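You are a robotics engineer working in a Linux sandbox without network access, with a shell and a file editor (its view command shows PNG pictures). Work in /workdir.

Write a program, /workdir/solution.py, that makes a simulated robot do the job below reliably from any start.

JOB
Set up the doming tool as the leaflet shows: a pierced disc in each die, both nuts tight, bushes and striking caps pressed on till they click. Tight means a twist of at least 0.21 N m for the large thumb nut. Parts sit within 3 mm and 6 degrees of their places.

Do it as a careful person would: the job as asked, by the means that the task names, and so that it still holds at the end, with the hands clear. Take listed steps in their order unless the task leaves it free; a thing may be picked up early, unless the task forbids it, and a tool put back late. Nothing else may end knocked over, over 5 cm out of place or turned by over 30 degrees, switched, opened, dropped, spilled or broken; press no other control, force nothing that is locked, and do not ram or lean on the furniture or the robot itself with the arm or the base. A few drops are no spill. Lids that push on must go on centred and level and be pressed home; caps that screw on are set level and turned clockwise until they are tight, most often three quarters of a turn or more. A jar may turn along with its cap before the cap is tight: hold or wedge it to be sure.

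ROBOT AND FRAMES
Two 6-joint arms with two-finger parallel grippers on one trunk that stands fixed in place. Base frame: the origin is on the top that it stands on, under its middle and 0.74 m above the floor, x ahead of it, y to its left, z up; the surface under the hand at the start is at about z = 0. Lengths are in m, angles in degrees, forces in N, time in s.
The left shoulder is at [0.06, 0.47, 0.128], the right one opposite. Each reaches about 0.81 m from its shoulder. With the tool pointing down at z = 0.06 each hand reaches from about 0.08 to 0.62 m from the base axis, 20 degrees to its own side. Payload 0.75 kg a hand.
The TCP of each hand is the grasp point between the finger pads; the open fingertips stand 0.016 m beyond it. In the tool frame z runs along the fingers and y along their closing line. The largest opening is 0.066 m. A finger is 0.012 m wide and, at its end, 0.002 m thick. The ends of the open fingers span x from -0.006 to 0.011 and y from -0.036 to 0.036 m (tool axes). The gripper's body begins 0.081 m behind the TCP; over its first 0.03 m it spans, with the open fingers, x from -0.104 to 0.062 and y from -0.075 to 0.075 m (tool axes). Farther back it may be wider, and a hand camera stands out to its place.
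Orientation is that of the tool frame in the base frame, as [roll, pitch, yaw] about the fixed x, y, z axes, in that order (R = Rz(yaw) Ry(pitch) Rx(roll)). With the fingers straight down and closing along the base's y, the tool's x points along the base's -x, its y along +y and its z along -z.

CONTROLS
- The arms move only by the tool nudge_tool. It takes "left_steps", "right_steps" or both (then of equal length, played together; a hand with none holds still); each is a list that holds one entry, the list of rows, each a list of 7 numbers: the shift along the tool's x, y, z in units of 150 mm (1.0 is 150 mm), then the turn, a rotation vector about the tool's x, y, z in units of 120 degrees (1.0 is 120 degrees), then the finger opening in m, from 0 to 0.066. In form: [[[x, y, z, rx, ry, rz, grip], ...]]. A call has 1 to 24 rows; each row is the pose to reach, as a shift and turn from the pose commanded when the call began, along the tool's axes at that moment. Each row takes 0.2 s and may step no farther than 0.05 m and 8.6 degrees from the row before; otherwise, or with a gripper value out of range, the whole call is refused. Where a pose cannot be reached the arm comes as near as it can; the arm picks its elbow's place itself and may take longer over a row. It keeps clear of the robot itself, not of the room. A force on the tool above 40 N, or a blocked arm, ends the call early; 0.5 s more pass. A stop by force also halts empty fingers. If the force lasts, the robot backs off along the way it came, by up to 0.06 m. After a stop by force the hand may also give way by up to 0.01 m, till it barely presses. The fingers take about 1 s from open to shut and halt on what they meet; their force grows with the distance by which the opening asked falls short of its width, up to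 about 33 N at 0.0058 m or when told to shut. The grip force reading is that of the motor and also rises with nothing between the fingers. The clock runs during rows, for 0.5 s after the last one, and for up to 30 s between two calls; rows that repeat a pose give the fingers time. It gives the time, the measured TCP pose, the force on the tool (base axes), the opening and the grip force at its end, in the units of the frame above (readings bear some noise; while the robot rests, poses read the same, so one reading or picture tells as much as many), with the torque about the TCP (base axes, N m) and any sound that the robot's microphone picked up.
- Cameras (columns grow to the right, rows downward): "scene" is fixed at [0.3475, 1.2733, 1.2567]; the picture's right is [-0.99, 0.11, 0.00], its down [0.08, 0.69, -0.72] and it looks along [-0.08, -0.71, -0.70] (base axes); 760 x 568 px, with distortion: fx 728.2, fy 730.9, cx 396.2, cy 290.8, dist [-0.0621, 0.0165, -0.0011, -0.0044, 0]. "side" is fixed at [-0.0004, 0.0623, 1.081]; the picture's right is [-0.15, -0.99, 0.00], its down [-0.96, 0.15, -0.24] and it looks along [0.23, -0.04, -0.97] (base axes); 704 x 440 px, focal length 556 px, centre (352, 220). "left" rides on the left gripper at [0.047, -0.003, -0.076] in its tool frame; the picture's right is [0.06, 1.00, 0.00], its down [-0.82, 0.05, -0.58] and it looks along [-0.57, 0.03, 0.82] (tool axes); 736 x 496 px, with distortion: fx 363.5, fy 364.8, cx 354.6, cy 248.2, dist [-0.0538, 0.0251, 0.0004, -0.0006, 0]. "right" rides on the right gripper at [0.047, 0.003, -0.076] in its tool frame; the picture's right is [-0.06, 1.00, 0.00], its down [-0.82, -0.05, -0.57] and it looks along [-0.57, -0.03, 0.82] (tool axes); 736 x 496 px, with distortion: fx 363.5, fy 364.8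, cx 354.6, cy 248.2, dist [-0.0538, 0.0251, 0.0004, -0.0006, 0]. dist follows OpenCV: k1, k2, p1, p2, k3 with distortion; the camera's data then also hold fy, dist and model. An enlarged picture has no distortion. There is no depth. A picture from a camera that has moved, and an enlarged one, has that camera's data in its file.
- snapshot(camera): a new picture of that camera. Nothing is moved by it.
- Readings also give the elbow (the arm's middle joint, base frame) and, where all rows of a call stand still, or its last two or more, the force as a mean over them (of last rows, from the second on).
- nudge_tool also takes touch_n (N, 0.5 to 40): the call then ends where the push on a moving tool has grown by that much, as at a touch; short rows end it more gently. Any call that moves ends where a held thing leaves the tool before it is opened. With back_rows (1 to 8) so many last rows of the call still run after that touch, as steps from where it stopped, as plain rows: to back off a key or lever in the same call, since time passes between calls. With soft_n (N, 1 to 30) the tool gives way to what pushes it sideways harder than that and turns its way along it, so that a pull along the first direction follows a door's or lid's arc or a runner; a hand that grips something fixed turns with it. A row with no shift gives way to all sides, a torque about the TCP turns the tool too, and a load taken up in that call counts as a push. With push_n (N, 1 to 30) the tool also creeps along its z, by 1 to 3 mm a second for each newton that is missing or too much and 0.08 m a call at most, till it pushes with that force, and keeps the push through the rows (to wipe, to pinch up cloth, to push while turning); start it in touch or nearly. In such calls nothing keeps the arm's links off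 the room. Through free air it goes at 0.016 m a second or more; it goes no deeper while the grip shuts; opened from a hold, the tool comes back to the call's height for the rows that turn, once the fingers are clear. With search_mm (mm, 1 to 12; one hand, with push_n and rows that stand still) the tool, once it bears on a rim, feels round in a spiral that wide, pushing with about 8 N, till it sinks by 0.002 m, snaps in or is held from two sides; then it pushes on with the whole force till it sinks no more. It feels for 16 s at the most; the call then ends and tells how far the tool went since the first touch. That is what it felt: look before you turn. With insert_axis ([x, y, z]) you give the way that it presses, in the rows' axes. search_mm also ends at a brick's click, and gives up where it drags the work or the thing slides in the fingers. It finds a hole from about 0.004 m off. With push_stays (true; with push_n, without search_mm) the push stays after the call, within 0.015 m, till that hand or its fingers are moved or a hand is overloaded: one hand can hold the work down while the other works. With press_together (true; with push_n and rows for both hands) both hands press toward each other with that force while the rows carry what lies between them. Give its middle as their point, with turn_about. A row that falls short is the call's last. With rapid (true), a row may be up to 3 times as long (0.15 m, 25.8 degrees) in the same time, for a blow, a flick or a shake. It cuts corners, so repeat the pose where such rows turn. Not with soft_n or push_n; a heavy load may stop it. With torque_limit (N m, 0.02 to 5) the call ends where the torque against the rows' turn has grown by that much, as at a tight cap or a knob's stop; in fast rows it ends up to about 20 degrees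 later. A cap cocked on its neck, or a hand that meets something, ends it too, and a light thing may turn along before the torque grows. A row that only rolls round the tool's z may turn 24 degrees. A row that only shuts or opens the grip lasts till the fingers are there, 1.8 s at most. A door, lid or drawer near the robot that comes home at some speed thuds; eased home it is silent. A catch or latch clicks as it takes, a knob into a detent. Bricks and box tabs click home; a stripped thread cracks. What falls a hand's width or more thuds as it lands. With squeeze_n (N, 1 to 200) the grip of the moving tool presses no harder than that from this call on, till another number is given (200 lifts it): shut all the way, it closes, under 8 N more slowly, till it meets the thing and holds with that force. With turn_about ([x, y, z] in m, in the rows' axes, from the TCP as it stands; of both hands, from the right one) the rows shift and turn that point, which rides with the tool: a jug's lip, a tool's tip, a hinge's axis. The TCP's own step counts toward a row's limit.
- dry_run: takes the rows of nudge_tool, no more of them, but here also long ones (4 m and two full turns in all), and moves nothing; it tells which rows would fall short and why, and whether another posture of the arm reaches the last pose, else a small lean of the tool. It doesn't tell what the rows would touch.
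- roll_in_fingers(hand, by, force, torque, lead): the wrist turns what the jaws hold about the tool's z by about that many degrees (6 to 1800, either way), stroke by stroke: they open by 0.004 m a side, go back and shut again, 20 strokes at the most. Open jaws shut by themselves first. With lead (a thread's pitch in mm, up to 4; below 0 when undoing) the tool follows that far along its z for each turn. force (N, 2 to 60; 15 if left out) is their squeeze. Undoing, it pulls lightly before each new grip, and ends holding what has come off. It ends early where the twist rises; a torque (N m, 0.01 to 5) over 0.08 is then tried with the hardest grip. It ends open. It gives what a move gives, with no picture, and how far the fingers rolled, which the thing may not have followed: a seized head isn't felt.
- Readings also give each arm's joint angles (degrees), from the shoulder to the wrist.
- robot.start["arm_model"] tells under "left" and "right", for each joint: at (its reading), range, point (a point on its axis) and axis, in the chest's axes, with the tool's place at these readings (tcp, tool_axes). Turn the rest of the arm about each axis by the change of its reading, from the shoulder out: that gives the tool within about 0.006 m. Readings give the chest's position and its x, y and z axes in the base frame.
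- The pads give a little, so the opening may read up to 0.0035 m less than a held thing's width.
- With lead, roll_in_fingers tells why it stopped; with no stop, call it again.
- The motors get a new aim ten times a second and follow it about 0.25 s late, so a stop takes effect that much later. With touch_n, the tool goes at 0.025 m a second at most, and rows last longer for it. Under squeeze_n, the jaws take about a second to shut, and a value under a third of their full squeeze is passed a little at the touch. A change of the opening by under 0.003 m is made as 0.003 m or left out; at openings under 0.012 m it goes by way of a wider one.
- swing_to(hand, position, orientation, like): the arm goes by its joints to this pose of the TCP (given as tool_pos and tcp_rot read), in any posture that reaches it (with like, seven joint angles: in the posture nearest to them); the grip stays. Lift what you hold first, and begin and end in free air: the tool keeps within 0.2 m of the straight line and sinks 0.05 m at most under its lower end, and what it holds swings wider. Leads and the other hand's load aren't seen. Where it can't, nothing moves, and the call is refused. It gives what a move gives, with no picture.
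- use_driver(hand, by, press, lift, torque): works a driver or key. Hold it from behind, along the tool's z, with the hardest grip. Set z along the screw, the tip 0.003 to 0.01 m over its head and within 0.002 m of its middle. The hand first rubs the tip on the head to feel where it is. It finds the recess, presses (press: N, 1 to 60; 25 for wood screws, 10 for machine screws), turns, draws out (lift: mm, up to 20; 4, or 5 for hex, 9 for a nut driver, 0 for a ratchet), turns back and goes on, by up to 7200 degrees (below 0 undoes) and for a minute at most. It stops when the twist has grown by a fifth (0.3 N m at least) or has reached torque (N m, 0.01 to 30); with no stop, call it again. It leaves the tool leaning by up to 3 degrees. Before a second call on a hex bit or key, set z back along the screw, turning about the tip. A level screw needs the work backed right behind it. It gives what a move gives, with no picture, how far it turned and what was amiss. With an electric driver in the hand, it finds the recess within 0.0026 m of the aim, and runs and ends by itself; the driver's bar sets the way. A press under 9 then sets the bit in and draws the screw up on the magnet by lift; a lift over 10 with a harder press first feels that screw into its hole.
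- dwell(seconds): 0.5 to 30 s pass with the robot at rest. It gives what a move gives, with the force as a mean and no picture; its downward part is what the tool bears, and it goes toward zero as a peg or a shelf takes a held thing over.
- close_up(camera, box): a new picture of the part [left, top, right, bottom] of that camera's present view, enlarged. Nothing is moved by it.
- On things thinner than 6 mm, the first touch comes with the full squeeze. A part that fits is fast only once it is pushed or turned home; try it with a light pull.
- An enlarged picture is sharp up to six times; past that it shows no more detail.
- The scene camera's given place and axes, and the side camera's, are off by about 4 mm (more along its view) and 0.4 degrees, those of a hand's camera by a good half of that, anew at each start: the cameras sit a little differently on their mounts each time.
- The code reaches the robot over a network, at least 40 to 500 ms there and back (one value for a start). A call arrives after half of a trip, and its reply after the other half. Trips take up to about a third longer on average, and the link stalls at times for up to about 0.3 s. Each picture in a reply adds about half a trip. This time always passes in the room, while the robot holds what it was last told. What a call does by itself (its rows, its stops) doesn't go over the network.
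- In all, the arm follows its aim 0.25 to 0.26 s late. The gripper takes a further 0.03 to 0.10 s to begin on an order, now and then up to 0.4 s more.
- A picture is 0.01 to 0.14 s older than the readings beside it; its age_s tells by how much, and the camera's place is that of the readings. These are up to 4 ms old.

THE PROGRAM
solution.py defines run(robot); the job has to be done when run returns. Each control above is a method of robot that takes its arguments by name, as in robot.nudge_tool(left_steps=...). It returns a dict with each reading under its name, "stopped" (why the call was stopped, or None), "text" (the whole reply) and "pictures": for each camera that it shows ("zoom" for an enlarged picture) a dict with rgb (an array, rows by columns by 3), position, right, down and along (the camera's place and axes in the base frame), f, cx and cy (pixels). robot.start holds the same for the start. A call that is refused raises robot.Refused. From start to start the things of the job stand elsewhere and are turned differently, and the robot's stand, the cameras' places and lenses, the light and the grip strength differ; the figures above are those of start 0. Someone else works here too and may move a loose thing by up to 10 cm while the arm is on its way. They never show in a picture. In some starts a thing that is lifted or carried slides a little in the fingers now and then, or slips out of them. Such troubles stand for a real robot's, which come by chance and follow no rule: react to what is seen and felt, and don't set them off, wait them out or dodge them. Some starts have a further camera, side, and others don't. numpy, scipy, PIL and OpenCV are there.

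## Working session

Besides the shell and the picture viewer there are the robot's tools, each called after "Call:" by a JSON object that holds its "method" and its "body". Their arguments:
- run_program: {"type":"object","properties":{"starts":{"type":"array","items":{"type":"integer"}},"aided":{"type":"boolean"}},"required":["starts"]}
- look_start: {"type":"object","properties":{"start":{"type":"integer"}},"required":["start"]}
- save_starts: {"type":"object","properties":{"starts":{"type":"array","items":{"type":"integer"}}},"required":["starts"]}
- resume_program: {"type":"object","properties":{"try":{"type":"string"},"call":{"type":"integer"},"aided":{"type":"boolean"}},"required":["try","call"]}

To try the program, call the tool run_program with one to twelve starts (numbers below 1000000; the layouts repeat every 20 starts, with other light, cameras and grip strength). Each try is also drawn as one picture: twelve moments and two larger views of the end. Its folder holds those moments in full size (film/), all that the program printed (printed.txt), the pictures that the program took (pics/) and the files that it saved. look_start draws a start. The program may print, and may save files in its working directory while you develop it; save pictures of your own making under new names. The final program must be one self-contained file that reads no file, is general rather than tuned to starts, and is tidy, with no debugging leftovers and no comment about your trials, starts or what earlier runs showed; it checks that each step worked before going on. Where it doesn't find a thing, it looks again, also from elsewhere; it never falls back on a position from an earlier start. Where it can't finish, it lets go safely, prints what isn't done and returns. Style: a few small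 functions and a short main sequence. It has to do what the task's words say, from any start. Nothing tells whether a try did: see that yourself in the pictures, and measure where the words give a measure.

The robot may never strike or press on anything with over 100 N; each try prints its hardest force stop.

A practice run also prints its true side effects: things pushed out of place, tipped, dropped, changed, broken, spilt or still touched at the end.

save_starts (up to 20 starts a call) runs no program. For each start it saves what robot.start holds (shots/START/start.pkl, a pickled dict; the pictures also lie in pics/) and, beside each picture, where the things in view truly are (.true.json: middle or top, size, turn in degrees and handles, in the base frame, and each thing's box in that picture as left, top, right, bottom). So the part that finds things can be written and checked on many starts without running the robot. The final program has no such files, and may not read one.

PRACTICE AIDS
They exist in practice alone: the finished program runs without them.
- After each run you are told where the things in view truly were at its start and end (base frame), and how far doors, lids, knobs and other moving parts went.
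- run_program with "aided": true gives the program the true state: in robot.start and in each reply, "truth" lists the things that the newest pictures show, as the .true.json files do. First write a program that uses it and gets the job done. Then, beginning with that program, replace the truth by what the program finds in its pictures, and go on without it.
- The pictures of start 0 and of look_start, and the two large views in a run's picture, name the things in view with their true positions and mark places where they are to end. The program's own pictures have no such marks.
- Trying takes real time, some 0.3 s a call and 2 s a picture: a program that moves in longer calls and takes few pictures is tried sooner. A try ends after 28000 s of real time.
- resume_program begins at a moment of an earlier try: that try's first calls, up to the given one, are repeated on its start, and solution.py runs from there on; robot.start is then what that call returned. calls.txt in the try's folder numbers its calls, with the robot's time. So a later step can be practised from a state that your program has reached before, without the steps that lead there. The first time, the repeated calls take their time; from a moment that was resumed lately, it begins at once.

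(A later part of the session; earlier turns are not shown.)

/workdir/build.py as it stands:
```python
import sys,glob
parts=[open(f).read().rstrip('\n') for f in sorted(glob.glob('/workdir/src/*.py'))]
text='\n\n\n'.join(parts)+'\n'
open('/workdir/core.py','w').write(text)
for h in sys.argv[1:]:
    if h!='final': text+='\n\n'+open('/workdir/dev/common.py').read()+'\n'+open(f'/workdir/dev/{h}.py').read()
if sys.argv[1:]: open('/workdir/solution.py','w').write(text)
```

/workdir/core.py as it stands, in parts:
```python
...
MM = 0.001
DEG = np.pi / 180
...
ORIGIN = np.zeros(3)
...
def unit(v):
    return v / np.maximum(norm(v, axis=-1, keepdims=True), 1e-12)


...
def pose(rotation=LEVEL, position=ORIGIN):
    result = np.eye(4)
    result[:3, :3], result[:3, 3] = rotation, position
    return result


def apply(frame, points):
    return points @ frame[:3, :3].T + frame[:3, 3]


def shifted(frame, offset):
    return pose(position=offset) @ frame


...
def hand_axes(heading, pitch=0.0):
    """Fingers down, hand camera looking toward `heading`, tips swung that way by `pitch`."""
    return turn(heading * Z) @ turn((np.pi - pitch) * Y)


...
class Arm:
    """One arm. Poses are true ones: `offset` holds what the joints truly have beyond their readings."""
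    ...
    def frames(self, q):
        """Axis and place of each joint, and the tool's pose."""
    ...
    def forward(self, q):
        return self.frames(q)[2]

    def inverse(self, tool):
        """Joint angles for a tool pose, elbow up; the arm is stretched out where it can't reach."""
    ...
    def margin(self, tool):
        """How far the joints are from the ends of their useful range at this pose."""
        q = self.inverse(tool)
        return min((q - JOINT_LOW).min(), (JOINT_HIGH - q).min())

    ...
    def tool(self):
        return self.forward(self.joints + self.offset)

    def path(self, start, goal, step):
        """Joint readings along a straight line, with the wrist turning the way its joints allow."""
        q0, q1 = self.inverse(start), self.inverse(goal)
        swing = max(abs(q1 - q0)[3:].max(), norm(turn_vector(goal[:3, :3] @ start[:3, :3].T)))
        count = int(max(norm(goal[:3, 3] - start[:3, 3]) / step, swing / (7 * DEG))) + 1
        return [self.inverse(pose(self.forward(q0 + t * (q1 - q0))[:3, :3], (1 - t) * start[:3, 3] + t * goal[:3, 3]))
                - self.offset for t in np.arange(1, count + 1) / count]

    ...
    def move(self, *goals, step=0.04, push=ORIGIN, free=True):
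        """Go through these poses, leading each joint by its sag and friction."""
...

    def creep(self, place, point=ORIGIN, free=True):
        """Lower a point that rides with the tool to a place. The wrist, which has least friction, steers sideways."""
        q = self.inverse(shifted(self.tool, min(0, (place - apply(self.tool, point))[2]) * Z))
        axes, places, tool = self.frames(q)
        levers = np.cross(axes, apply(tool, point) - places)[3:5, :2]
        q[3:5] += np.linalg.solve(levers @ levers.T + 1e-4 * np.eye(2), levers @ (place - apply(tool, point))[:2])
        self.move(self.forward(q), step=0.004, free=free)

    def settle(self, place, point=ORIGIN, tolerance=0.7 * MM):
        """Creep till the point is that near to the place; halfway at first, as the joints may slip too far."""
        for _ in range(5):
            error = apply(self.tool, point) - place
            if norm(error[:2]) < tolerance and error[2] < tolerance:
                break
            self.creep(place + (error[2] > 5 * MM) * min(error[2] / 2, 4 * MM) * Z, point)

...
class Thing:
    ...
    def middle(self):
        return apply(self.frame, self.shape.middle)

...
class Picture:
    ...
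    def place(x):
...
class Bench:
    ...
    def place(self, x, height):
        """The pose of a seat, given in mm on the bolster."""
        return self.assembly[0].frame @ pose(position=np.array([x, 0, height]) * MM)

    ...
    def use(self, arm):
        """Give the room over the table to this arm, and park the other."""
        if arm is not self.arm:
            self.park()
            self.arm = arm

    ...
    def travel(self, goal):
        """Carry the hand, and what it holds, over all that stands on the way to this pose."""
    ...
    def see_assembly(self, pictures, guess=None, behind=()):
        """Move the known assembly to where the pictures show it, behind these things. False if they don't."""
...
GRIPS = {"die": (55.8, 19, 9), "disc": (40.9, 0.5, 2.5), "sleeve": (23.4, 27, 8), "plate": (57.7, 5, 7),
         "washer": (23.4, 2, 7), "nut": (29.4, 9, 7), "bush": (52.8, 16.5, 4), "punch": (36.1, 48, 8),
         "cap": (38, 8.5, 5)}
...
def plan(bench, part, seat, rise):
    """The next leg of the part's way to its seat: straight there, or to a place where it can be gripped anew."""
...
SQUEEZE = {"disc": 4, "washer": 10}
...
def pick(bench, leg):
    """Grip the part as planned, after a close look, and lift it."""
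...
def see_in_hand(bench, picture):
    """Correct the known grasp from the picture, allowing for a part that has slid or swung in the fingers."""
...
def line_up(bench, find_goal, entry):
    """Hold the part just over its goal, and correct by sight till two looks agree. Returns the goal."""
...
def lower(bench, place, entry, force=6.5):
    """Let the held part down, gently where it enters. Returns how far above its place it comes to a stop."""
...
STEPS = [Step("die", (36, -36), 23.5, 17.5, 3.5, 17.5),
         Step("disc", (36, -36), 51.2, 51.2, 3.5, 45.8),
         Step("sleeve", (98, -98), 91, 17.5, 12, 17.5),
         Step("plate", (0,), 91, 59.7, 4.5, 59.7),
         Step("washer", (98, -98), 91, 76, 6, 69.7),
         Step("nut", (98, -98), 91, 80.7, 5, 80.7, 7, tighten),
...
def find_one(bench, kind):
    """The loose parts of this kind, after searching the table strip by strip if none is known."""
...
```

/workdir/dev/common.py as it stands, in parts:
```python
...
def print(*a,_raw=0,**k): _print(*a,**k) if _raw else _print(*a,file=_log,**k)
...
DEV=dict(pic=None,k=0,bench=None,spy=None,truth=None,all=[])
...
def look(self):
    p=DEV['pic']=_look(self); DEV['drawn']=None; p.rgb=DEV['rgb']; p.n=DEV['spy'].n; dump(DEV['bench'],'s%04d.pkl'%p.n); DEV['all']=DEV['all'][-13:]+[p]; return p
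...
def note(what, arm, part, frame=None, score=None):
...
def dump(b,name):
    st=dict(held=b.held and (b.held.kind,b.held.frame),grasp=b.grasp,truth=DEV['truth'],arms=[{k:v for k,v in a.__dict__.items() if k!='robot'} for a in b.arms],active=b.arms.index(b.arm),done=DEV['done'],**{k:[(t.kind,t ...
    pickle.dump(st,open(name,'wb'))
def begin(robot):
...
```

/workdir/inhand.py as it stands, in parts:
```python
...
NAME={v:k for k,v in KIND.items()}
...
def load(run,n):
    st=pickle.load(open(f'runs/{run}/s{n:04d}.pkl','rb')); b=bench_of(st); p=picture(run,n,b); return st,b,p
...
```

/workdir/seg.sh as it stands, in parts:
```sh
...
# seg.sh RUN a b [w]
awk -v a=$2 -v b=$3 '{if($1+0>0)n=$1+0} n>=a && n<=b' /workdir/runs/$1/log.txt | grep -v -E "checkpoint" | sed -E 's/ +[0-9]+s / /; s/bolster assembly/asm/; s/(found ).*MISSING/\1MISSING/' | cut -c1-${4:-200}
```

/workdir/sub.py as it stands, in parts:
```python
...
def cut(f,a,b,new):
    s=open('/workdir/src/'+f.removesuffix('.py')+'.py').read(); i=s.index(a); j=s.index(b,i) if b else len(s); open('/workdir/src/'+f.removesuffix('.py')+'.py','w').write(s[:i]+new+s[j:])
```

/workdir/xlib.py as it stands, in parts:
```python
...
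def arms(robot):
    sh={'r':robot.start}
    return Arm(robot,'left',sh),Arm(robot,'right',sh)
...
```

```bash
cd /workdir && cat > t11.py <<'E'
from inhand import *
kind=sys.argv[2] if len(sys.argv)>2 else 'washer'
rows=[]
for d in sorted(sum((glob.glob('runs/'+p) for p in sys.argv[1].split(',')),[])):
    run=os.path.basename(d); nh=None
    for l in open(d+'/log.txt'):
        w=l.split()
        if len(w)>4 and w[4]=='hand': k=w[3]; nh=int(w[0])
        if nh and ('lowered' in l or 'left the tool' in l and 'STOP' in l) and k==kind:
            st,b,p=load(run,nh); nh0=nh; nh=None
            if not st['truth'] or not b.held: continue
            T=st['truth']
            try: see_in_hand(b,p)
            except Setback: continue
            if norm((b.held.middle-b.assembly[0].middle)[:2])>0.115 or b.held.middle[2]<0.07: continue
            b.see_assembly([p])
            bol=[t for t in T if t['name']=='die bolster']; c=[np.array(t['centre']) for t in T if t['name']==NAME[kind]]
            if not bol or not c: continue
            c=min(c,key=lambda c:norm(c-b.held.middle))
            if norm(c-b.held.middle)>0.02: continue
            bol=bol[0]; a=np.radians(bol.get('turn',bol.get('yaw',0))); u=np.array([np.cos(a),np.sin(a),0])
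            x=98 if (b.held.middle-b.assembly[0].middle)@b.assembly[0].frame[:3,0]>0 else -98
            mine=b.place(x,91)[:3,3]
            posts=[np.array(bol['centre'])*[1,1,0]+s*0.098*v+0.091*Z for s in (1,-1) for v in (u,np.cross(Z,u))]
            post=min(posts,key=lambda q:norm(q-mine))
            e=(b.held.middle-mine)-(c-post)
            R=b.arm.tool[:3,:3]; h=unit(np.cross(R[:,1],Z)); h*=np.sign(h@R[:,0]); f=lambda e:(np.array([e@h,e@R[:,1],e[2]])/MM).round(1)
            g=inv(b.grasp); pitch=np.arctan2(g[0,2],-g[2,2])/DEG
            rows.append((pitch,*f(e)))
            print(run[:3],run[9:],nh0,b.arm.side[0],'pitch %.0f'%pitch,'rel err',f(e),'z err %.1f'%((b.held.middle-c)[2]/MM),'open %.1f'%(b.arm.opening/MM),'dist %.1f'%(norm(post-mine)/MM))
rows=np.array(rows)
for lo,hi in (-50,-15),(-15,5),(5,50):
    r=rows[(rows[:,0]>=lo)&(rows[:,0]<hi)]; print(lo,hi,len(r),r[:,1:].mean(0).round(2),r[:,1:].std(0).round(2))
E
python3 - <<'E'
import pickle
st=pickle.load(open('/workdir/runs/040_start39/s0244.pkl','rb'))
for t in st['truth']:
    if 'bolster' in t['name'] or 'washer' in t['name']: print(t)
E
python3 t11.py '040_*,035_*' 2>&1 | tail -50
```

```text
{'name': 'die bolster', 'centre': [0.3, -0.049, 0.046], 'size': [0.24, 0.08, 0.091], 'yaw': 11.0, 'tilt': 0, 'foot_top_z': [0.0, 0.091]}
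{'name': 'thick washer', 'centre': [0.285, 0.266, 0.021], 'size': [0.023, 0.024, 0.004], 'yaw': -90.0, 'tilt': 0, 'foot_top_z': [0.019, 0.023]}
{'name': 'thick washer', 'centre': [0.396, -0.029, 0.102], 'size': [0.023, 0.024, 0.004], 'yaw': -121.0, 'tilt': 1, 'foot_top_z': [0.099, 0.104]}
035 10 237 l pitch -11 rel err [-0.5 -0.5 -0.4] z err -0.5 open 23.0 dist 1.4
035 10 291 r pitch -10 rel err [ 0.9 -1.  -0.8] z err -0.1 open 22.5 dist 1.3
035 11 249 l pitch -0 rel err [-2.2 -0.8 -2.5] z err -2.5 open 23.2 dist 2.3
035 11 275 r pitch -30 rel err [ 0.5 -0.1 -0.3] z err -0.4 open 23.3 dist 3.3
035 3 408 r pitch -9 rel err [-3.1 -0.  -2.7] z err -3.1 open 22.5 dist 4.8
035 3 431 l pitch -20 rel err [0.1 0.5 0.3] z err 1.1 open 23.5 dist 5.2
035 4 267 r pitch 10 rel err [ 0.1 -0.1  0.2] z err 0.5 open 23.4 dist 1.6
035 4 293 l pitch 16 rel err [ 0.3  0.7 -0.7] z err -1.6 open 22.4 dist 2.5
035 6 360 l pitch -1 rel err [0.4 0.4 1.5] z err 2.1 open 23.1 dist 3.1
035 6 386 r pitch 20 rel err [-0.4  0.3 -0.5] z err -0.9 open 23.4 dist 3.5
035 7 202 l pitch 0 rel err [ 0.5 -0.1  0.1] z err -0.8 open 22.6 dist 6.5
035 7 226 l pitch -30 rel err [-1.3  0.4 -0.2] z err -0.2 open 23.7 dist 4.3
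035 8 218 l pitch -6 rel err [-0.7  0.4  0.6] z err 1.3 open 22.5 dist 4.3
035 8 241 l pitch 20 rel err [-0.6 -0.9 -1.6] z err -1.4 open 23.2 dist 3.7
035 9 259 l pitch -1 rel err [0.1 0.5 0.6] z err 0.3 open 23.2 dist 3.0
035 9 281 l pitch 3 rel err [-2.3 -0.  -3.7] z err -3.6 open 23.5 dist 0.9
040 29 254 l pitch -1 rel err [0.7 0.9 0.7] z err 0.4 open 23.1 dist 2.9
040 29 276 l pitch -1 rel err [0.5 0.4 1.6] z err 1.5 open 23.1 dist 2.2
040 32 223 l pitch 0 rel err [ 1.4 -0.5  0.6] z err 0.3 open 23.0 dist 1.4
040 32 248 l pitch -41 rel err [1.2 0.5 0.8] z err 0.0 open 23.4 dist 3.3
040 34 209 l pitch -1 rel err [-1.9 -0.7 -1.5] z err -1.9 open 23.3 dist 3.9
040 34 235 l pitch -0 rel err [1.7 0.4 1.4] z err 1.1 open 23.1 dist 3.3
040 35 231 l pitch -20 rel err [-0.7  0.   0.6] z err 1.1 open 23.4 dist 11.0
040 35 255 l pitch 20 rel err [1.6 0.3 0. ] z err 0.0 open 23.0 dist 8.1
040 35 316 r pitch 10 rel err [ 1.1 -0.4  1.6] z err 1.7 open 22.6 dist 5.7
040 36 219 l pitch -0 rel err [-1.2 -1.  -0.6] z err -0.9 open 22.9 dist 5.3
040 36 242 r pitch -30 rel err [-0.5 -0.4 -1. ] z err -1.2 open 22.6 dist 3.1
040 37 230 l pitch -10 rel err [ 0.3 -0.   0.4] z err 0.8 open 23.2 dist 2.0
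040 37 252 l pitch -31 rel err [-0.4 -0.6 -0.1] z err -0.1 open 23.5 dist 2.2
040 38 236 l pitch -0 rel err [-1.3  1.  -0.1] z err -0.7 open 22.5 dist 11.3
040 38 260 l pitch 20 rel err [ 1.1  0.8 -0.3] z err -1.3 open 22.2 dist 11.3
040 38 351 r pitch -1 rel err [1.4 0.4 0.2] z err -0.2 open 23.0 dist 9.1
040 39 244 l pitch -20 rel err [ 0.   0.  -0.1] z err -0.7 open 22.8 dist 2.9
040 39 304 l pitch -21 rel err [0.6 0.2 0.1] z err -0.1 open 22.4 dist 3.3
040 39 391 l pitch -22 rel err [-0.6  0.4 -1. ] z err -0.7 open 23.6 dist 2.7
-50 -15 10 [-0.11  0.09 -0.09] [0.7  0.36 0.56]
-15 5 18 [-0.29 -0.01 -0.26] [1.39 0.6  1.45]
5 50 7 [ 0.46  0.1  -0.19] [0.77 0.56 0.91]
```

```bash
cd /workdir && cat sub.py; cat dev/e12.py; ls runs/040_start39/ck* | tr '\n' ' '; ls runs/040_start35/ck* | tr '\n' ' '; ls runs/040_start38/ck* | tr '\n' ' '; grep -l "SQUEEZE" -r old | head; grep -h "SQUEEZE =" -r old | sort | uniq -c
```

```text
def sub(f,a,b):
    s=open('/workdir/src/'+f.removesuffix('.py')+'.py').read(); assert s.count(a)==1,(f,a,s.count(a)); open('/workdir/src/'+f.removesuffix('.py')+'.py','w').write(s.replace(a,b))
def cut(f,a,b,new):
    s=open('/workdir/src/'+f.removesuffix('.py')+'.py').read(); i=s.index(a); j=s.index(b,i) if b else len(s); open('/workdir/src/'+f.removesuffix('.py')+'.py','w').write(s[:i]+new+s[j:])
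def shove(b,dx,dy,deg):
    f=b.assembly[0].frame; m=nudged(f,np.array([dx*MM,dy*MM,0,0,0,deg*DEG]))@inv(f)
    for t in b.assembly: t.frame=m@t.frame
    print('SHOVE',dx,dy,deg)
def run(robot):
    b=begin(robot); todo=[(step,x) for step in STEPS for x in step.xs]
    S={1:(-30,60,15),4:(12,-9,3),7:(20,-70,-25),8:(-8,8,0)}
    try:
        while DEV['done']<9:
            if DEV['done'] in S: shove(b,*S[DEV['done']])
            install(b,*todo[DEV['done']]); DEV['done']+=1; save(b,todo[DEV['done']-1][0].kind)
        print('DONE')
    except (Setback,robot.Refused) as e: print('GAVE UP',e)
    withdraw(b)
runs/040_start39/ck0034.pkl runs/040_start39/ck0057.pkl runs/040_start39/ck0082.pkl runs/040_start39/ck0102.pkl runs/040_start39/ck0123.pkl runs/040_start39/ck0151.pkl runs/040_start39/ck0203.pkl runs/040_start39/ck0229.pkl runs/040_start35/ck0034.pkl runs/040_start35/ck0054.pkl runs/040_start35/ck0077.pkl runs/040_start35/ck0096.pkl runs/040_start35/ck0116.pkl runs/040_start35/ck0153.pkl runs/040_start35/ck0188.pkl runs/040_start35/ck0215.pkl runs/040_start35/ck0241.pkl runs/040_start35/ck0326.pkl runs/040_start38/ck0035.pkl runs/040_start38/ck0057.pkl runs/040_start38/ck0081.pkl runs/040_start38/ck0102.pkl runs/040_start38/ck0124.pkl runs/040_start38/ck0151.pkl runs/040_start38/ck0190.pkl runs/040_start38/ck0221.pkl runs/040_start38/ck0245.pkl runs/040_start38/ck0368.pkl runs/040_start38/ck0496.pkl runs/040_start38/ck1443.pkl runs/040_start38/ck1478.pkl runs/040_start38/ck1514.pkl runs/040_start38/ck1538.pkl runs/040_start38/ck1562.pkl runs/040_start38/ck1596.pkl runs/040_start38/ck1630.pkl old/src_b/80_handle.py
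old/src_a/80_handle.py
old/src_c/80_handle.py
      3 SQUEEZE = {"disc": 4, "washer": 10}
```

```bash
cd /workdir && python3 - <<'E'
from sub import *
cut('20_arm','    def creep(self','    def settle(','''    def creep(self, place, point=ORIGIN, free=True):
        """Lower a point that rides with the tool to a place. The wrist, which has least friction, steers sideways.

        A short way down is left to the shoulder, as the elbow's sticking would spoil the aim."""
        here = apply(self.tool, point)
        drop = max(0, here[2] - place[2])
        q = self.inverse(shifted(self.tool, -drop * Z * (drop > 8 * MM)))
        q[1] += (drop <= 8 * MM) * drop / norm((here - self.shoulder)[:2])
        axes, places, tool = self.frames(q)
        levers = np.cross(axes, apply(tool, point) - places)[3:5, :2]
        q[3:5] += np.linalg.solve(levers @ levers.T + 1e-4 * np.eye(2), levers @ (place - apply(tool, point))[:2])
        self.move(self.forward(q), step=0.004, free=free)

''')
E
cat > dev/e13.py <<'E'
def run(robot):
    b=begin(robot); step=STEPS[4]; x=98
    cfg=json.load(open('/workdir/dev/resume.json'))
    GRIPS['washer']=(23.4,2,cfg.get('depth',5)); SQUEEZE['washer']=cfg['squeeze']
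    x=cfg.get('x',98)
    seat, rise = b.place(x, step.release), (step.entry - step.release + 12) * MM
    leg=min([plan(b,p,seat,rise) for p in find_one(b,'washer')],key=lambda l:l.cost); note('leg',leg.arm,leg,seat)
    def find_goal(picture):
        if picture: b.see_assembly([picture])
        return b.place(x, 84)
    try:
        pick(b,leg)
        for al,ac in cfg['offs']:
            print('TRY',al,ac)
            place,line=line_up(b,find_goal,7*MM)[:3,3],b.arm.tool[:3,1]
            lower(b,place+(al*np.cross(line,Z)+ac*line)*MM,7*MM)
            p=b.arm.look(); g=b.grasp; see_in_hand(b,p); b.grasp=g
            b.arm.move(shifted(b.arm.tool,0.015*Z),step=0.005)
    except Setback as e: print('SETBACK',e)
E
python3 build.py e13 && echo '{"try":"040_start39","call":229,"squeeze":200,"depth":5,"offs":[[0,0],[0,0],[0,0],[1,0],[-1,0],[0,1],[0,-1],[1.7,0],[-1.7,0],[0,1.7],[0,-1.7],[2.5,0],[-2.5,0],[0,2.5],[0,-2.5]]}' > dev/resume.json
```

```text
(no output)
```

Call:
{"method": "resume_program", "body": {"try": "040_start39", "call": 229, "aided": true}}

```text
start 39: the program ran to its end; ended at 567 s after 204 calls; force stops 0; side effects: post washer is still touched; picture: runs/041_start39/film.png
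truly, at the start (base frame, m): die bolster middle [0.3, -0.048, 0.046], turned 11.0 degrees; guide plate middle [0.324, -0.482, 0.026], turned -6.0 degrees; cup die middle [0.421, 0.283, 0.024], turned -165.0 degrees; pierced disc middle [0.35, 0.255, 0.024], turned -90.0 degrees; post sleeve middle [0.336, 0.115, 0.03], turned -8.0 degrees; thick washer middle [0.285, 0.265, 0.021], turned -90.0 degrees; doming punch middle [0.418, -0.238, 0.035], turned -27.0 degrees; cup die middle [0.43, 0.128, 0.024], turned -90.0 degrees; pierced disc middle [0.35, 0.18, 0.024], turned -90.0 degrees; post sleeve middle [0.33, 0.04, 0.011], turned -177.0 degrees; thick washer middle [0.285, 0.15, 0.021], turned -90.0 degrees; doming punch middle [0.42, -0.406, 0.044], turned -96.0 degrees; large thumb nut middle [0.223, 0.229, 0.017], turned 165.0 degrees; guide bush middle [0.344, -0.272, 0.018], turned 24.0 degrees; striking cap middle [0.236, -0.29, 0.019], turned 14.0 degrees; large thumb nut middle [0.228, 0.094, 0.017], turned -45.0 degrees
truly, at the end (base frame, m): die bolster middle [0.3, -0.049, 0.046], turned 11.0 degrees; guide plate middle [0.3, -0.049, 0.065], turned 10.0 degrees; cup die middle [0.265, -0.055, 0.033], turned 84.0 degrees; pierced disc middle [0.336, -0.042, 0.046], turned -110.0 degrees; post sleeve middle [0.396, -0.031, 0.039], turned 34.0 degrees; thick washer middle [0.285, 0.265, 0.021], turned -90.0 degrees; doming punch middle [0.418, -0.238, 0.035], turned -27.0 degrees; cup die middle [0.336, -0.041, 0.033], turned -65.0 degrees; pierced disc middle [0.265, -0.055, 0.046], turned -126.0 degrees; post sleeve middle [0.204, -0.067, 0.039], turned -105.0 degrees; thick washer middle [0.395, -0.03, 0.097], turned -118.0 degrees; doming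 punch middle [0.42, -0.406, 0.044], turned -96.0 degrees; large thumb nut middle [0.223, 0.229, 0.017], turned 165.0 degrees; guide bush middle [0.344, -0.272, 0.018], turned 24.0 degrees; striking cap middle [0.236, -0.29, 0.019], turned 14.0 degrees; large thumb nut middle [0.228, 0.094, 0.017], turned -45.0 degrees
```

```bash
cd /workdir && grep -v assembly runs/041_start39/log.txt | sed -E 's/ +[0-9]+s / /; s/washer //' | cut -c1-220
```

```text
  229 l  leg [289.3 151.6 21.6] lean 0 tool 20 pitch 20 cost 0.9 
  234 l check [-1.8 1.3 0.7][-0.4 -0.5 0.0] 1.07
  240 l grip open 22.4 [-0.3 0.6 12.5]
TRY 0 0
  244 l hand [0.2 0.1 0.0][0.0 0.4 -0.0] 0.99 1.05 
  246 l hand [0.3 0.0 0.2][0.0 0.5 -0.0] 1.05 1.06 
  254 l  lowered  [-0.0 0.4 4.6]6 [0.0 0.3 4.5]6 [0.1 -0.0 2.9]7 [0.0 -0.1 1.9]7 22.0
  255 l hand [0.2 0.3 0.1][-0.1 0.1 0.0] 0.85 0.90 
TRY 0 0
  259 l hand [0.2 0.5 -0.2][-0.0 -0.1 0.0] 1.01 1.04 
  261 l hand [-0.0 0.1 0.1][-0.0 0.1 0.0] 0.98 1.02 
  266 l  lowered  [-0.6 0.4 7.3]-2 [0.4 0.4 4.9]2 [0.1 0.2 1.9]2 [0.2 0.2 1.8]3 22.0
  267 l hand [0.3 -0.2 0.1][-0.0 -0.0 0.0] 0.85 0.89 
TRY 0 0
  271 l hand [0.1 -0.1 0.1][-0.0 -0.1 0.0] 0.99 1.01 
  273 l hand [-0.2 -0.2 0.1][-0.0 -0.4 0.0] 0.95 1.02 
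  276 l  lowered  [0.4 0.0 10.3]4 [-0.9 1.3 2.8]-1 [0.1 0.3 -0.7]4 22.0
  277 l hand [0.0 -0.0 0.0][-0.0 0.3 0.0] 0.88 0.89 
TRY 1 0
  281 l hand [0.2 -0.1 0.2][-0.0 0.2 0.0] 0.99 0.99 
  283 l hand [0.2 0.3 -0.0][-0.0 0.2 0.0] 0.95 0.99 
  289 l  lowered  [-0.2 -0.3 9.0]0 [0.1 -0.4 7.2]8 [0.2 -0.2 7.0]2 [0.3 -0.2 7.0]9 22.0
  290 l hand [-0.6 -0.2 0.2][-0.1 -0.1 0.0] 0.96 0.95 
TRY -1 0
  294 l hand [-0.8 0.0 0.1][-0.0 -0.1 0.0] 1.01 1.01 
  296 l hand [0.2 -0.2 0.2][-0.0 -0.1 0.0] 0.98 0.97 
  302 l  lowered  [-0.1 -0.5 7.4]2 [0.6 -1.3 5.5]4 [0.6 0.0 1.5]4 [-0.2 0.4 -2.3]0 22.0
  303 l hand [-0.0 0.2 0.1][-0.1 0.1 0.0] 0.92 0.95 
TRY 0 1
  307 l hand [-0.0 -0.1 0.1][-0.1 -0.2 0.0] 1.04 1.03 
  309 l hand [-0.2 0.3 0.1][-0.0 -0.1 0.0] 0.98 1.04 
  314 l  lowered  [-0.2 -0.4 10.1]3 [0.1 -0.2 7.0]2 [-0.6 -0.2 4.0]2 [-0.2 -0.5 1.1]2 [-0.7 0.5 -2.2]1 22.0
  315 l hand [0.1 0.1 0.2][-0.0 0.2 0.0] 0.86 0.90 
TRY 0 -1
  319 l hand [0.2 -0.4 0.1][-0.0 -0.2 0.0] 1.03 1.00 
  321 l hand [-0.2 0.3 0.0][-0.0 -0.1 0.0] 0.95 1.02 
  327 l  lowered  [0.1 0.5 6.8]0 [0.9 -0.0 5.2]4 [0.6 0.7 1.8]1 [0.6 -0.1 -0.7]3 22.0
  328 l hand [0.1 0.2 0.1][-0.1 0.4 0.0] 0.91 0.92 
TRY 1.7 0
  332 l hand [-0.1 0.1 0.1][-0.0 -0.0 0.0] 1.01 1.05 
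  334 l hand [0.2 -0.1 0.2][-0.1 -0.1 0.0] 0.97 0.97 
  340 l  lowered  [0.2 0.1 9.5]0 [0.1 -1.5 6.6]1 [-0.2 -1.3 6.4]2 [0.1 -1.6 6.4]7 22.0
  341 l hand [-0.2 0.2 0.1][-0.1 0.2 0.0] 0.96 0.96 
TRY -1.7 0
  345 l hand [0.1 0.4 -0.0][-0.0 0.0 0.0] 1.01 0.99 
  347 l hand [0.6 -0.4 0.1][-0.0 0.1 0.0] 0.91 0.96 
  352 l  lowered  [0.5 -0.3 8.9]3 [-0.0 0.4 5.1]-2 [0.4 -0.2 2.6]3 [0.0 -0.0 -2.2]-1 22.0
  353 l hand [-1.0 0.1 0.1][-0.1 0.2 0.0] 0.93 0.93 
TRY 0 1.7
  357 l hand [-0.9 0.0 0.1][-0.1 -0.2 0.0] 1.03 1.01 
  359 l hand [-0.3 0.1 0.1][-0.0 -0.3 0.0] 0.97 0.99 
  363 l  lowered  [0.6 0.1 5.7]3 [-2.0 -0.6 3.3]-0 [-1.1 -0.2 0.3]-2 22.0
  364 l hand [0.1 -0.0 0.1][-0.1 0.4 0.0] 0.89 0.89 
TRY 0 -1.7
  368 l hand [0.2 -0.3 0.2][-0.1 0.1 0.0] 0.98 1.02 
  370 l hand [0.1 0.1 -0.0][-0.1 -0.2 0.0] 0.96 0.95 
  376 l  lowered  [-0.3 -0.2 8.0]1 [1.0 -0.9 5.2]5 [0.8 0.3 0.9]0 [0.8 0.5 -1.2]0 22.0
  377 l hand [-0.6 0.1 0.0][-0.1 0.3 0.0] 0.91 0.92 
TRY 2.5 0
  381 l hand [-0.1 0.3 -0.1][-0.1 -0.2 0.0] 0.98 1.00 
  383 l hand [0.2 -0.3 0.2][-0.0 0.1 0.0] 0.97 0.98 
  389 l  lowered  [-0.5 0.2 9.5]4 [0.0 -1.3 6.1]5 [0.0 -1.3 6.0]4 [0.2 -1.7 6.0]11 22.0
  390 l hand [-0.3 0.4 -0.2][-0.0 -0.0 0.0] 0.99 1.00 
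TRY -2.5 0
  394 l hand [-0.2 0.1 -0.1][-0.1 -0.3 0.0] 0.96 0.98 
  396 l hand [0.2 0.1 0.1][-0.0 0.1 0.0] 0.96 0.97 
  405 l  lowered  [0.9 1.1 7.4]-1 [1.1 -2.1 7.6]4 [0.7 -1.5 4.9]0 [0.9 -1.8 4.6]5 [0.9 -2.1 -1.1]-2 22.0
  406 l hand [0.2 0.0 0.0][-0.1 0.1 0.0] 0.90 0.93 
TRY 0 2.5
  410 l hand [-0.1 -0.3 0.0][-0.0 0.1 0.0] 1.00 1.02 
  412 l hand [0.1 0.3 -0.1][-0.0 -0.1 0.0] 1.00 0.98 
  419 l  lowered  [-0.1 0.4 5.6]-1 [1.2 -1.0 5.7]2 [1.2 -1.3 5.7]3 [2.1 -4.4 5.9]12 22.0
  420 l hand [0.2 0.1 -0.0][-0.0 0.0 0.0] 1.00 1.03 
TRY 0 -2.5
  424 l hand [-0.1 0.1 0.1][-0.0 0.2 0.0] 1.01 1.01 
  426 l hand [-0.2 -0.3 -0.1][-0.0 -0.2 0.0] 0.98 0.99 
  431 l  lowered  [0.4 -0.3 9.2]4 [0.2 0.0 5.4]2 [1.5 -0.3 4.8]1 [1.7 1.2 -3.5]-0 22.0
  432 l hand [-0.0 -0.0 -0.1][-0.0 0.3 0.0] 0.88 0.89 
```

```bash
cd /workdir && awk '($1>=245&&$1<=254)||($1>=260&&$1<=266)||($1>=272&&$1<=276)||($1>=358&&$1<=363)||($1>=411&&$1<=419)' runs/041_start39/moves.txt | cut -c1-200
```

```text
245 3 [0.3971, -0.0241, 0.1084] [-176.3, 18.2, 118.5] [11.4, -16.1, 1.1] [53.7, 40.1, 0.0, 54.1, 6.5, 68.5, -9.9] 0.0224
247 2 [0.3975, -0.0245, 0.1062] [-176.4, 18.3, 118.5] [0.9, -0.1, 3.4] [53.7, 40.2, 0.0, 54.3, 6.5, 68.1, -10.0] 0.0224
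248 2 [0.398, -0.0232, 0.1011] [-176.7, 17.6, 118.3] [-8.5, 10.4, -0.9] [53.7, 40.7, 0.0, 54.3, 6.1, 68.2, -10.0] 0.0224
249 2 [0.3982, -0.0236, 0.1005] [-176.8, 17.6, 118.3] [0.7, -1.0, 3.9] [53.7, 40.7, 0.0, 54.2, 6.1, 68.2, -10.0] 0.0224
250 2 [0.3981, -0.0237, 0.1004] [-176.7, 17.6, 118.3] [-4.4, 6.5, 1.3] [53.7, 40.8, 0.0, 54.2, 6.1, 68.2, -10.0] 0.0224
251 2 [0.3984, -0.024, 0.0995] [-176.7, 17.8, 118.3] [3.6, -3.4, 5.6] [53.7, 40.8, 0.0, 54.4, 6.1, 67.8, -10.0] 0.022
252 2 [0.3985, -0.0241, 0.0993] [-176.7, 17.9, 118.4] [-2.5, 4.2, 6.2] [53.7, 40.8, 0.0, 54.5, 6.1, 67.6, -10.0] 0.022
253 3 [0.3986, -0.0244, 0.0978] [-176.7, 17.8, 118.4] [-4.6, 8.3, 6.9] [53.7, 40.9, 0.0, 54.5, 6.2, 67.6, -10.0] 0.022
254 2 [0.3985, -0.0245, 0.0968] [-176.7, 17.8, 118.4] [-2.1, 4.1, 7.3] [53.7, 40.9, 0.0, 54.6, 6.2, 67.4, -10.0] 0.022
260 3 [0.3974, -0.0241, 0.1076] [-176.2, 18.7, 118.5] [-1.9, 2.0, 2.0] [53.6, 39.8, 0.0, 54.8, 6.8, 67.6, -10.2] 0.022
262 2 [0.3976, -0.024, 0.1027] [-176.3, 18.2, 118.4] [-9.9, 11.8, -2.5] [53.6, 40.3, 0.0, 54.7, 6.7, 67.6, -10.2] 0.022
263 2 [0.3976, -0.0241, 0.1028] [-176.3, 18.2, 118.4] [-8.8, 12.2, -1.9] [53.6, 40.3, 0.0, 54.7, 6.7, 67.6, -10.2] 0.022
264 2 [0.3985, -0.0241, 0.1003] [-176.5, 18.1, 118.3] [-5.2, 7.0, 2.0] [53.6, 40.6, 0.0, 54.7, 6.4, 67.4, -10.2] 0.022
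265 2 [0.3983, -0.0243, 0.0973] [-176.5, 17.9, 118.2] [-5.8, 7.4, 1.8] [53.6, 40.9, 0.0, 54.7, 6.5, 67.4, -10.4] 0.022
266 2 [0.3984, -0.0243, 0.0972] [-176.5, 17.9, 118.2] [-4.0, 5.0, 3.4] [53.6, 40.9, 0.0, 54.7, 6.5, 67.4, -10.4] 0.022
272 3 [0.3985, -0.0242, 0.1097] [-176.3, 18.7, 118.1] [-1.9, 0.8, 1.7] [53.5, 39.8, 0.0, 54.3, 6.8, 68.0, -10.6] 0.022
274 2 [0.3986, -0.0243, 0.1061] [-176.3, 18.8, 118.2] [-0.5, -2.0, 3.9] [53.5, 39.9, 0.0, 54.9, 6.8, 67.3, -10.6] 0.022
275 2 [0.3974, -0.0232, 0.0988] [-176.0, 17.8, 118.3] [-7.1, 8.3, -1.0] [53.5, 40.6, 0.0, 54.8, 7.0, 67.7, -10.6] 0.022
276 2 [0.3985, -0.0242, 0.0953] [-176.0, 17.9, 118.4] [-1.9, 2.3, 3.5] [53.4, 41.0, 0.0, 54.8, 7.0, 67.2, -10.6] 0.022
358 3 [0.3975, -0.0235, 0.11] [-175.6, 17.7, 118.4] [0.7, -0.8, 3.2] [53.3, 40.6, 0.0, 52.8, 7.4, 70.0, -10.6] 0.022
360 2 [0.3983, -0.0224, 0.1047] [-175.9, 17.2, 118.2] [-6.1, 7.2, -0.5] [53.3, 40.9, 0.0, 53.1, 6.9, 69.7, -10.6] 0.022
361 2 [0.4, -0.023, 0.1026] [-176.4, 17.7, 118.0] [1.9, -2.1, 2.8] [53.4, 40.9, 0.0, 53.4, 6.6, 68.8, -10.7] 0.022
362 3 [0.3975, -0.0237, 0.1003] [-175.9, 17.4, 118.1] [-5.8, 7.9, -0.4] [53.5, 41.1, 0.0, 53.6, 7.1, 68.9, -10.8] 0.022
363 3 [0.3983, -0.0234, 0.0973] [-176.2, 17.1, 117.9] [-10.0, 13.2, -1.6] [53.5, 41.4, 0.0, 53.5, 6.8, 68.9, -10.8] 0.022
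411 3 [0.3971, -0.0242, 0.1138] [-175.1, 17.5, 118.2] [-3.6, 3.8, 0.7] [53.2, 40.9, 0.0, 51.4, 7.9, 71.3, -10.8] 0.022
413 3 [0.4013, -0.0223, 0.1108] [-175.9, 17.5, 118.1] [2.5, -1.6, 3.5] [53.0, 41.0, 0.0, 51.7, 7.1, 70.8, -10.9] 0.022
414 2 [0.401, -0.0217, 0.1082] [-175.9, 17.1, 118.2] [1.1, -1.5, 4.1] [53.0, 41.2, 0.0, 51.8, 7.1, 70.8, -10.9] 0.022
415 2 [0.3991, -0.0217, 0.104] [-175.3, 16.6, 118.3] [-10.2, 12.7, -1.8] [53.0, 41.6, 0.0, 51.8, 7.5, 71.0, -10.9] 0.022
416 2 [0.4, -0.0223, 0.1035] [-175.4, 16.7, 118.3] [-6.9, 8.4, -1.0] [53.0, 41.8, 0.0, 51.5, 7.4, 71.0, -10.8] 0.022
417 2 [0.4013, -0.0236, 0.1035] [-175.4, 17.1, 118.4] [-7.0, 8.0, 2.2] [53.0, 41.9, 0.0, 51.5, 7.5, 70.5, -10.8] 0.022
418 3 [0.4014, -0.0239, 0.1036] [-175.0, 17.2, 118.6] [-9.0, 11.0, 2.9] [52.9, 42.0, 0.0, 51.3, 7.9, 70.6, -10.8] 0.022
419 4 [0.4024, -0.0266, 0.1037] [-174.9, 18.4, 118.9] [4.7, -5.5, 11.5] [52.9, 41.6, 0.0, 52.4, 8.2, 68.7, -10.9] 0.022
```

```bash
cd /workdir && cat > dev/e14.py <<'E'
def old_creep(self, place, point=ORIGIN, free=True):
    q = self.inverse(shifted(self.tool, min(0, (place - apply(self.tool, point))[2]) * Z))
    axes, places, tool = self.frames(q)
    levers = np.cross(axes, apply(tool, point) - places)[3:5, :2]
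    q[3:5] += np.linalg.solve(levers @ levers.T + 1e-4 * np.eye(2), levers @ (place - apply(tool, point))[:2])
    self.move(self.forward(q), step=0.004, free=free)
def run(robot):
    b=begin(robot); DEV['limit']=5000; rng=np.random.default_rng(0); new=Arm.creep; foot=np.array([3,0,12])*MM; R=[]
    for arm in b.arms[::-1]:
        b.use(arm)
        for x in (98,-98,36,-36):
            for k in range(3):
                pl=b.place(x,115)[:3,3]
                opts=[pose(hand_axes(h*DEG,p*DEG),pl)@pose(position=-foot) for h in range(0,360,15) for p in (0,10,-10,20,-20,30,-30)]
                opts=[t for t in opts if min(arm.margin(t),arm.margin(shifted(t,0.03*Z)))>3*DEG]
                if not opts: continue
                t=opts[rng.integers(len(opts))]
                b.travel(shifted(t,0.016*Z))
                for mode in rng.permutation(4):
                    Arm.creep=new if mode%2 else old_creep
                    arm.move(shifted(t,np.r_[rng.normal(0,1.5*MM,2),0.018]),step=0.012)
                    arm.move(shifted(t,0.008*Z),step=0.006); n=DEV['spy'].n
                    arm.settle(pl+0.003*Z,foot); E=[apply(arm.tool,foot)-pl]; n=DEV['spy'].n-n
                    for i in range(2):
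                        arm.creep(pl+(E[-1][2]-0.004)*Z,foot,free=False); E.append(apply(arm.tool,foot)-pl)
                    R.append((mode%2,arm.joints[2]/DEG,n,np.array(E)/MM))
    pickle.dump(R,open('R.pkl','wb'))
E
python3 build.py e14
```

```text
(no output)
```

Call:
{"method": "resume_program", "body": {"try": "040_start39", "call": 229}}

```text
start 39: the program ran to its end; ended at 1195 s after 679 calls; force stops 0; side effects: none; picture: runs/042_start39/film.png
truly, at the start (base frame, m): die bolster middle [0.3, -0.048, 0.046], turned 11.0 degrees; guide plate middle [0.324, -0.482, 0.026], turned -6.0 degrees; cup die middle [0.421, 0.283, 0.024], turned -165.0 degrees; pierced disc middle [0.35, 0.255, 0.024], turned -90.0 degrees; post sleeve middle [0.336, 0.115, 0.03], turned -8.0 degrees; thick washer middle [0.285, 0.265, 0.021], turned -90.0 degrees; doming punch middle [0.418, -0.238, 0.035], turned -27.0 degrees; cup die middle [0.43, 0.128, 0.024], turned -90.0 degrees; pierced disc middle [0.35, 0.18, 0.024], turned -90.0 degrees; post sleeve middle [0.33, 0.04, 0.011], turned -177.0 degrees; thick washer middle [0.285, 0.15, 0.021], turned -90.0 degrees; doming punch middle [0.42, -0.406, 0.044], turned -96.0 degrees; large thumb nut middle [0.223, 0.229, 0.017], turned 165.0 degrees; guide bush middle [0.344, -0.272, 0.018], turned 24.0 degrees; striking cap middle [0.236, -0.29, 0.019], turned 14.0 degrees; large thumb nut middle [0.228, 0.094, 0.017], turned -45.0 degrees
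truly, at the end (base frame, m): die bolster middle [0.3, -0.049, 0.046], turned 11.0 degrees; guide plate middle [0.3, -0.049, 0.065], turned 10.0 degrees; cup die middle [0.265, -0.055, 0.033], turned 84.0 degrees; pierced disc middle [0.336, -0.042, 0.046], turned -110.0 degrees; post sleeve middle [0.396, -0.031, 0.039], turned 34.0 degrees; thick washer middle [0.285, 0.265, 0.021], turned -90.0 degrees; doming punch middle [0.418, -0.238, 0.035], turned -27.0 degrees; cup die middle [0.336, -0.041, 0.033], turned -65.0 degrees; pierced disc middle [0.265, -0.055, 0.046], turned -126.0 degrees; post sleeve middle [0.204, -0.067, 0.039], turned -105.0 degrees; thick washer middle [0.285, 0.15, 0.021], turned -90.0 degrees; doming punch middle [0.42, -0.406, 0.044], turned -96.0 degrees; large thumb nut middle [0.223, 0.229, 0.017], turned 165.0 degrees; guide bush middle [0.344, -0.272, 0.018], turned 24.0 degrees; striking cap middle [0.236, -0.29, 0.019], turned 14.0 degrees; large thumb nut middle [0.228, 0.094, 0.017], turned -45.0 degrees
```

```bash
cd /workdir; cat runs/042*/log.txt | head; cat > t12.py <<'E'
import pickle,glob,sys,numpy as np
np.set_printoptions(precision=2,suppress=True,linewidth=200)
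R=pickle.load(open(glob.glob(f'runs/{sys.argv[1]}*/R.pkl')[0],'rb'))
for m in sorted({r[0] for r in R}):
  for lo,hi in (0,65),(65,200):
    r=[x for x in R if x[0]==m and lo<=x[1]<hi]; E=np.array([x[3] for x in r]); L=np.hypot(E[...,0],E[...,1])
    print(m,lo,len(r),'calls %.1f'%np.mean([x[2] for x in r]),'lat rms',np.sqrt((L**2).mean(0)),'max',L.max(0),'z',E[...,2].mean(0),E[...,2].std(0),'zmin0 %.1f'%E[:,0,2].min())
E
python3 t12.py 042
```

```text
0 0 30 calls 2.3 lat rms [0.57 0.7  0.78] max [1.58 1.38 1.78] z [ 1.91 -2.4  -6.59] [1.59 1.93 3.25] zmin0 -3.1
0 65 18 calls 2.7 lat rms [0.52 0.83 0.72] max [0.77 1.4  1.2 ] z [ 1.77 -2.29 -6.83] [1.19 1.18 1.6 ] zmin0 -0.5
1 0 30 calls 2.4 lat rms [0.63 1.   0.85] max [1.64 2.24 2.23] z [ 0.99 -2.61 -5.99] [1.75 2.1  2.2 ] zmin0 -3.0
1 65 18 calls 2.6 lat rms [0.64 1.15 0.82] max [2.06 2.3  1.28] z [ 2.07 -2.01 -6.16] [1.01 1.23 1.8 ] zmin0 -0.2
```

```bash
cd /workdir && python3 - <<'E'
import re,numpy as np,pickle
np.set_printoptions(precision=1,suppress=True,linewidth=200)
L=[l for l in open('runs/042_start39/moves.txt')]
Q=[np.array(eval(re.findall(r'\[[^\]]*\]',l)[3])) for l in L]; P=[np.array(eval(re.findall(r'\[[^\]]*\]',l)[0]))*1000 for l in L]; F=[np.array(eval(re.findall(r'\[[^\]]*\]',l)[2])) for l in L]
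R=pickle.load(open('runs/042_start39/R.pkl','rb'))
print([(r[0],r[2]) for r in R[:8]])
for i in range(2,52): print(L[i].split()[:2],(Q[i]-Q[i-1])[[0,1,3,4,5,6]],P[i]-P[i-1],F[i])
E
```

```text
[(np.int64(0), 1), (np.int64(0), 1), (np.int64(1), 5), (np.int64(1), 2), (np.int64(1), 1), (np.int64(0), 2), (np.int64(0), 1), (np.int64(1), 1)]
['232', '2'] [-0.7  0.1 -0.7 -0.1  0.9 -0.1] [ 4.2 -4.1  2.1] [-7.2 -6.7 -2.2]
['233', '3'] [ 0.6  0.   2.4  0.2 -2.2 -1.1] [ -4.6   2.8 -12. ] [12.3 11.3  0.6]
['234', '3'] [ 0.   0.1  0.6 -0.7 -0.7 -0.4] [ 1.4 -1.8 -5.6] [-0.8 -1.7  3.2]
['235', '2'] [ 0.1  0.2  0.3  0.  -0.4 -0.1] [-0.3  0.8 -3. ] [1.3 0.5 3.7]
['236', '3'] [ 0.   0.1  0.6  0.  -0.8 -0.4] [ 0.5 -0.1 -3.7] [0.7 1.5 3.7]
['237', '3'] [-0.3 -0.9 -3.1  0.3  3.3  2. ] [ 0.5  0.  24.7] [-0.6  0.3 -6. ]
['238', '3'] [-0.1  0.4  1.5  0.4 -1.1 -1. ] [ -0.7  -1.2 -10.8] [0.2 1.5 4.1]
['239', '2'] [ 0.   0.3  0.5  0.4 -0.7 -0.5] [-0.2  1.1 -4.9] [3.1 2.6 2. ]
['240', '3'] [-0.1  0.   0.6  0.1 -0.6 -0.6] [ 0.6 -0.6 -3.3] [0.7 1.1 2.3]
['241', '2'] [ 0.   0.2  0.3  0.2 -0.3 -0.2] [ 0.   0.3 -3.3] [0.5 0.  2.4]
['242', '3'] [ 0.2 -0.3 -4.1 -0.9  3.2  2.2] [ 1.3  2.6 22.9] [ 1.5  0.4 -5. ]
['243', '3'] [-0.1 -0.5  3.  -0.1 -2.  -0.8] [ -0.8  -3.7 -10.9] [11.7 10.3  0.2]
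['244', '2'] [-0.1  0.4  0.   0.7  0.2 -0.2] [-0.7  0.2 -2.6] [-2.2 -0.2  2.4]
['245', '2'] [-0.1  0.4  0.   0.1 -0.1  0. ] [ 0.3  0.2 -3.2] [-4.3 -4.3  0.6]
['246', '2'] [ 0.   0.   0.   0.  -0.1  0. ] [ 0.2  0.1 -0.1] [-5.6 -4.1  1.3]
['247', '2'] [ 0.   0.   0.   0.4 -0.3  0. ] [0.3 1.8 0.4] [-0.9 -0.3  1.7]
['248', '2'] [0.  0.1 0.  0.1 0.5 0. ] [-2.  -0.9 -0.4] [-6.6 -5.1  0.4]
['249', '3'] [ 0.   0.4  0.  -0.8 -0.2  0.2] [ 2.  -1.5 -5.8] [-5.8 -5.2  1. ]
['250', '2'] [ 0.   0.4  0.   0.2 -0.2  0. ] [ 0.4  0.6 -2.9] [-4.5 -2.4  1.7]
['251', '4'] [ 0.2 -2.  -1.4 -0.8  1.8  0.8] [-1.3 -0.8 24.3] [ 1.9  0.5 -4.4]
['252', '3'] [ 0.   0.6  0.8  0.3 -1.2 -0.8] [ 0.6  1.3 -9. ] [2.3 0.9 3.6]
['253', '2'] [ 0.2  0.3  0.2  0.  -0.1  0. ] [-1.2  0.9 -3.6] [0.5 0.1 3. ]
['254', '2'] [ 0.   0.2  0.  -0.2  0.  -0.1] [ 0.2 -0.6 -2.7] [-1.4 -1.6  1.5]
['255', '3'] [ 0.   0.5  0.  -0.3 -0.3 -0.3] [ 1.1 -0.3 -5.1] [-2.4 -2.1  1.5]
['256', '2'] [0.  0.4 0.1 0.  0.  0. ] [ 0.  -0.1 -3.9] [1.3 1.8 3.5]
['257', '24'] [   9.4   -1.4   -6.7  -23.8    3.9 -136.3] [-8.3  9.  28.3] [ 4.1  4.1 -1.4]
['258', '2'] [-0.7  0.6 -1.   0.   0.3 -0.8] [ 6.7 -2.2 -0.3] [-10.3 -11.5  -3.1]
['259', '2'] [-0.1  0.6 -1.2  1.   0.9  0.4] [-0.8  2.3  0.2] [-10.4 -12.7  -3.8]
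['260', '2'] [ 0.5 -0.5  0.7 -0.2  0.   0.1] [-5.1  1.   1.3] [12.5 14.5  2.4]
['261', '3'] [-0.6  0.1  1.7 -0.2 -2.1 -0.6] [ 6.5 -3.4 -9.6] [0.3 1.3 2.9]
['262', '3'] [-0.1  0.5  0.   0.6  0.1  0. ] [-1.7  1.4 -4.8] [-4.4 -6.6 -0.1]
['263', '2'] [ 0.   0.5  0.   0.2 -0.5  0. ] [ 0.5  1.2 -4.8] [-6.  -6.5 -1.5]
['264', '3'] [0.  0.5 0.  0.1 0.3 0. ] [-1.  -0.5 -4.6] [-4.9 -6.2 -0.4]
['265', '4'] [ 0.4 -1.8 -1.7 -0.6  1.9  0.4] [-1.2  0.6 26.2] [ 3.2  0.5 -5.1]
['266', '3'] [-0.2  0.3  1.4 -0.2 -1.6 -0.3] [  2.1  -1.2 -10.2] [-1.9 -1.3  1.6]
['267', '2'] [ 0.   0.   0.8  0.2 -0.7  0. ] [-0.4  0.3 -4.1] [0.9 1.4 3.4]
['268', '2'] [ 0.   0.   0.3  0.2 -0.4 -0.1] [ 0.   0.6 -1.7] [0.5 1.5 3.7]
['269', '3'] [ 0.   0.   0.9  0.  -0.8  0. ] [-0.3 -1.  -5.2] [1.6 2.2 3.7]
['270', '2'] [-0.1  0.   1.2  0.  -1.2 -0.1] [-0.1  0.  -6.3] [1.5 3.  3.5]
['271', '4'] [ 0.3  0.1 -4.8 -0.3  4.8  0.6] [-1.1  0.9 24.4] [ -9.8 -12.2  -3.2]
['272', '3'] [-0.3  0.1  1.9 -0.2 -1.7 -0.4] [  2.2  -2.6 -10.9] [-5.3 -6.9 -0.3]
['273', '2'] [ 0.   0.1  0.2  0.6 -0.6  0. ] [-0.3  2.5 -1.6] [2.1 3.5 3.3]
['274', '3'] [ 0.  0.  1.  0. -1.  0.] [-0.3 -0.2 -5.4] [2.  3.2 3.6]
['275', '3'] [ 0.   0.   0.8  0.  -0.9  0. ] [ 0.3  0.3 -3.8] [1.5 3.4 3.4]
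['276', '3'] [ 0.4  0.6 -5.8 -0.5  5.2  0.6] [-0.8  2.9 23.9] [ -9.6 -13.   -4.1]
['277', '3'] [-0.3 -0.8  3.6  0.1 -2.7 -0.5] [  0.2  -3.6 -10.5] [11.5 14.4  2.6]
['278', '3'] [ 0.   0.7  0.   0.2  0.  -0.2] [ 0.1  0.  -7.2] [-1.3 -1.3  0.8]
['279', '2'] [ 0.   0.3  0.   0.2 -0.1  0. ] [-0.4  0.5 -2.9] [-2.8 -3.3  2. ]
['280', '3'] [-0.1  0.3  0.  -0.1 -0.1 -0.1] [ 1.  -0.5 -3.3] [-4.5 -6.   0.5]
['281', '10'] [ -8.1  -2.2   4.   23.1  -0.9 -40.6] [-0.3 -2.7 21. ] [-11.4  -9.   -2.1]
```

```bash
cd /workdir && python3 - <<'E'
import pickle,numpy as np
R=pickle.load(open('runs/042_start39/R.pkl','rb'))
for m in 0,1:
    E=np.array([r[3] for r in R if r[0]==m])[...,:2]
    for i in 0,1:
        a,b=E[:,i].ravel(),E[:,i+1].ravel(); k=a@b/(a@a); print(m,i,'slope %.2f'%k,'resid %.2f'%(np.sqrt(2*((b-k*a)**2).mean())))
E
```

```text
0 0 slope -0.20 resid 0.74
0 1 slope 0.54 resid 0.64
1 0 slope -0.49 resid 1.01
1 1 slope 0.11 resid 0.83
```

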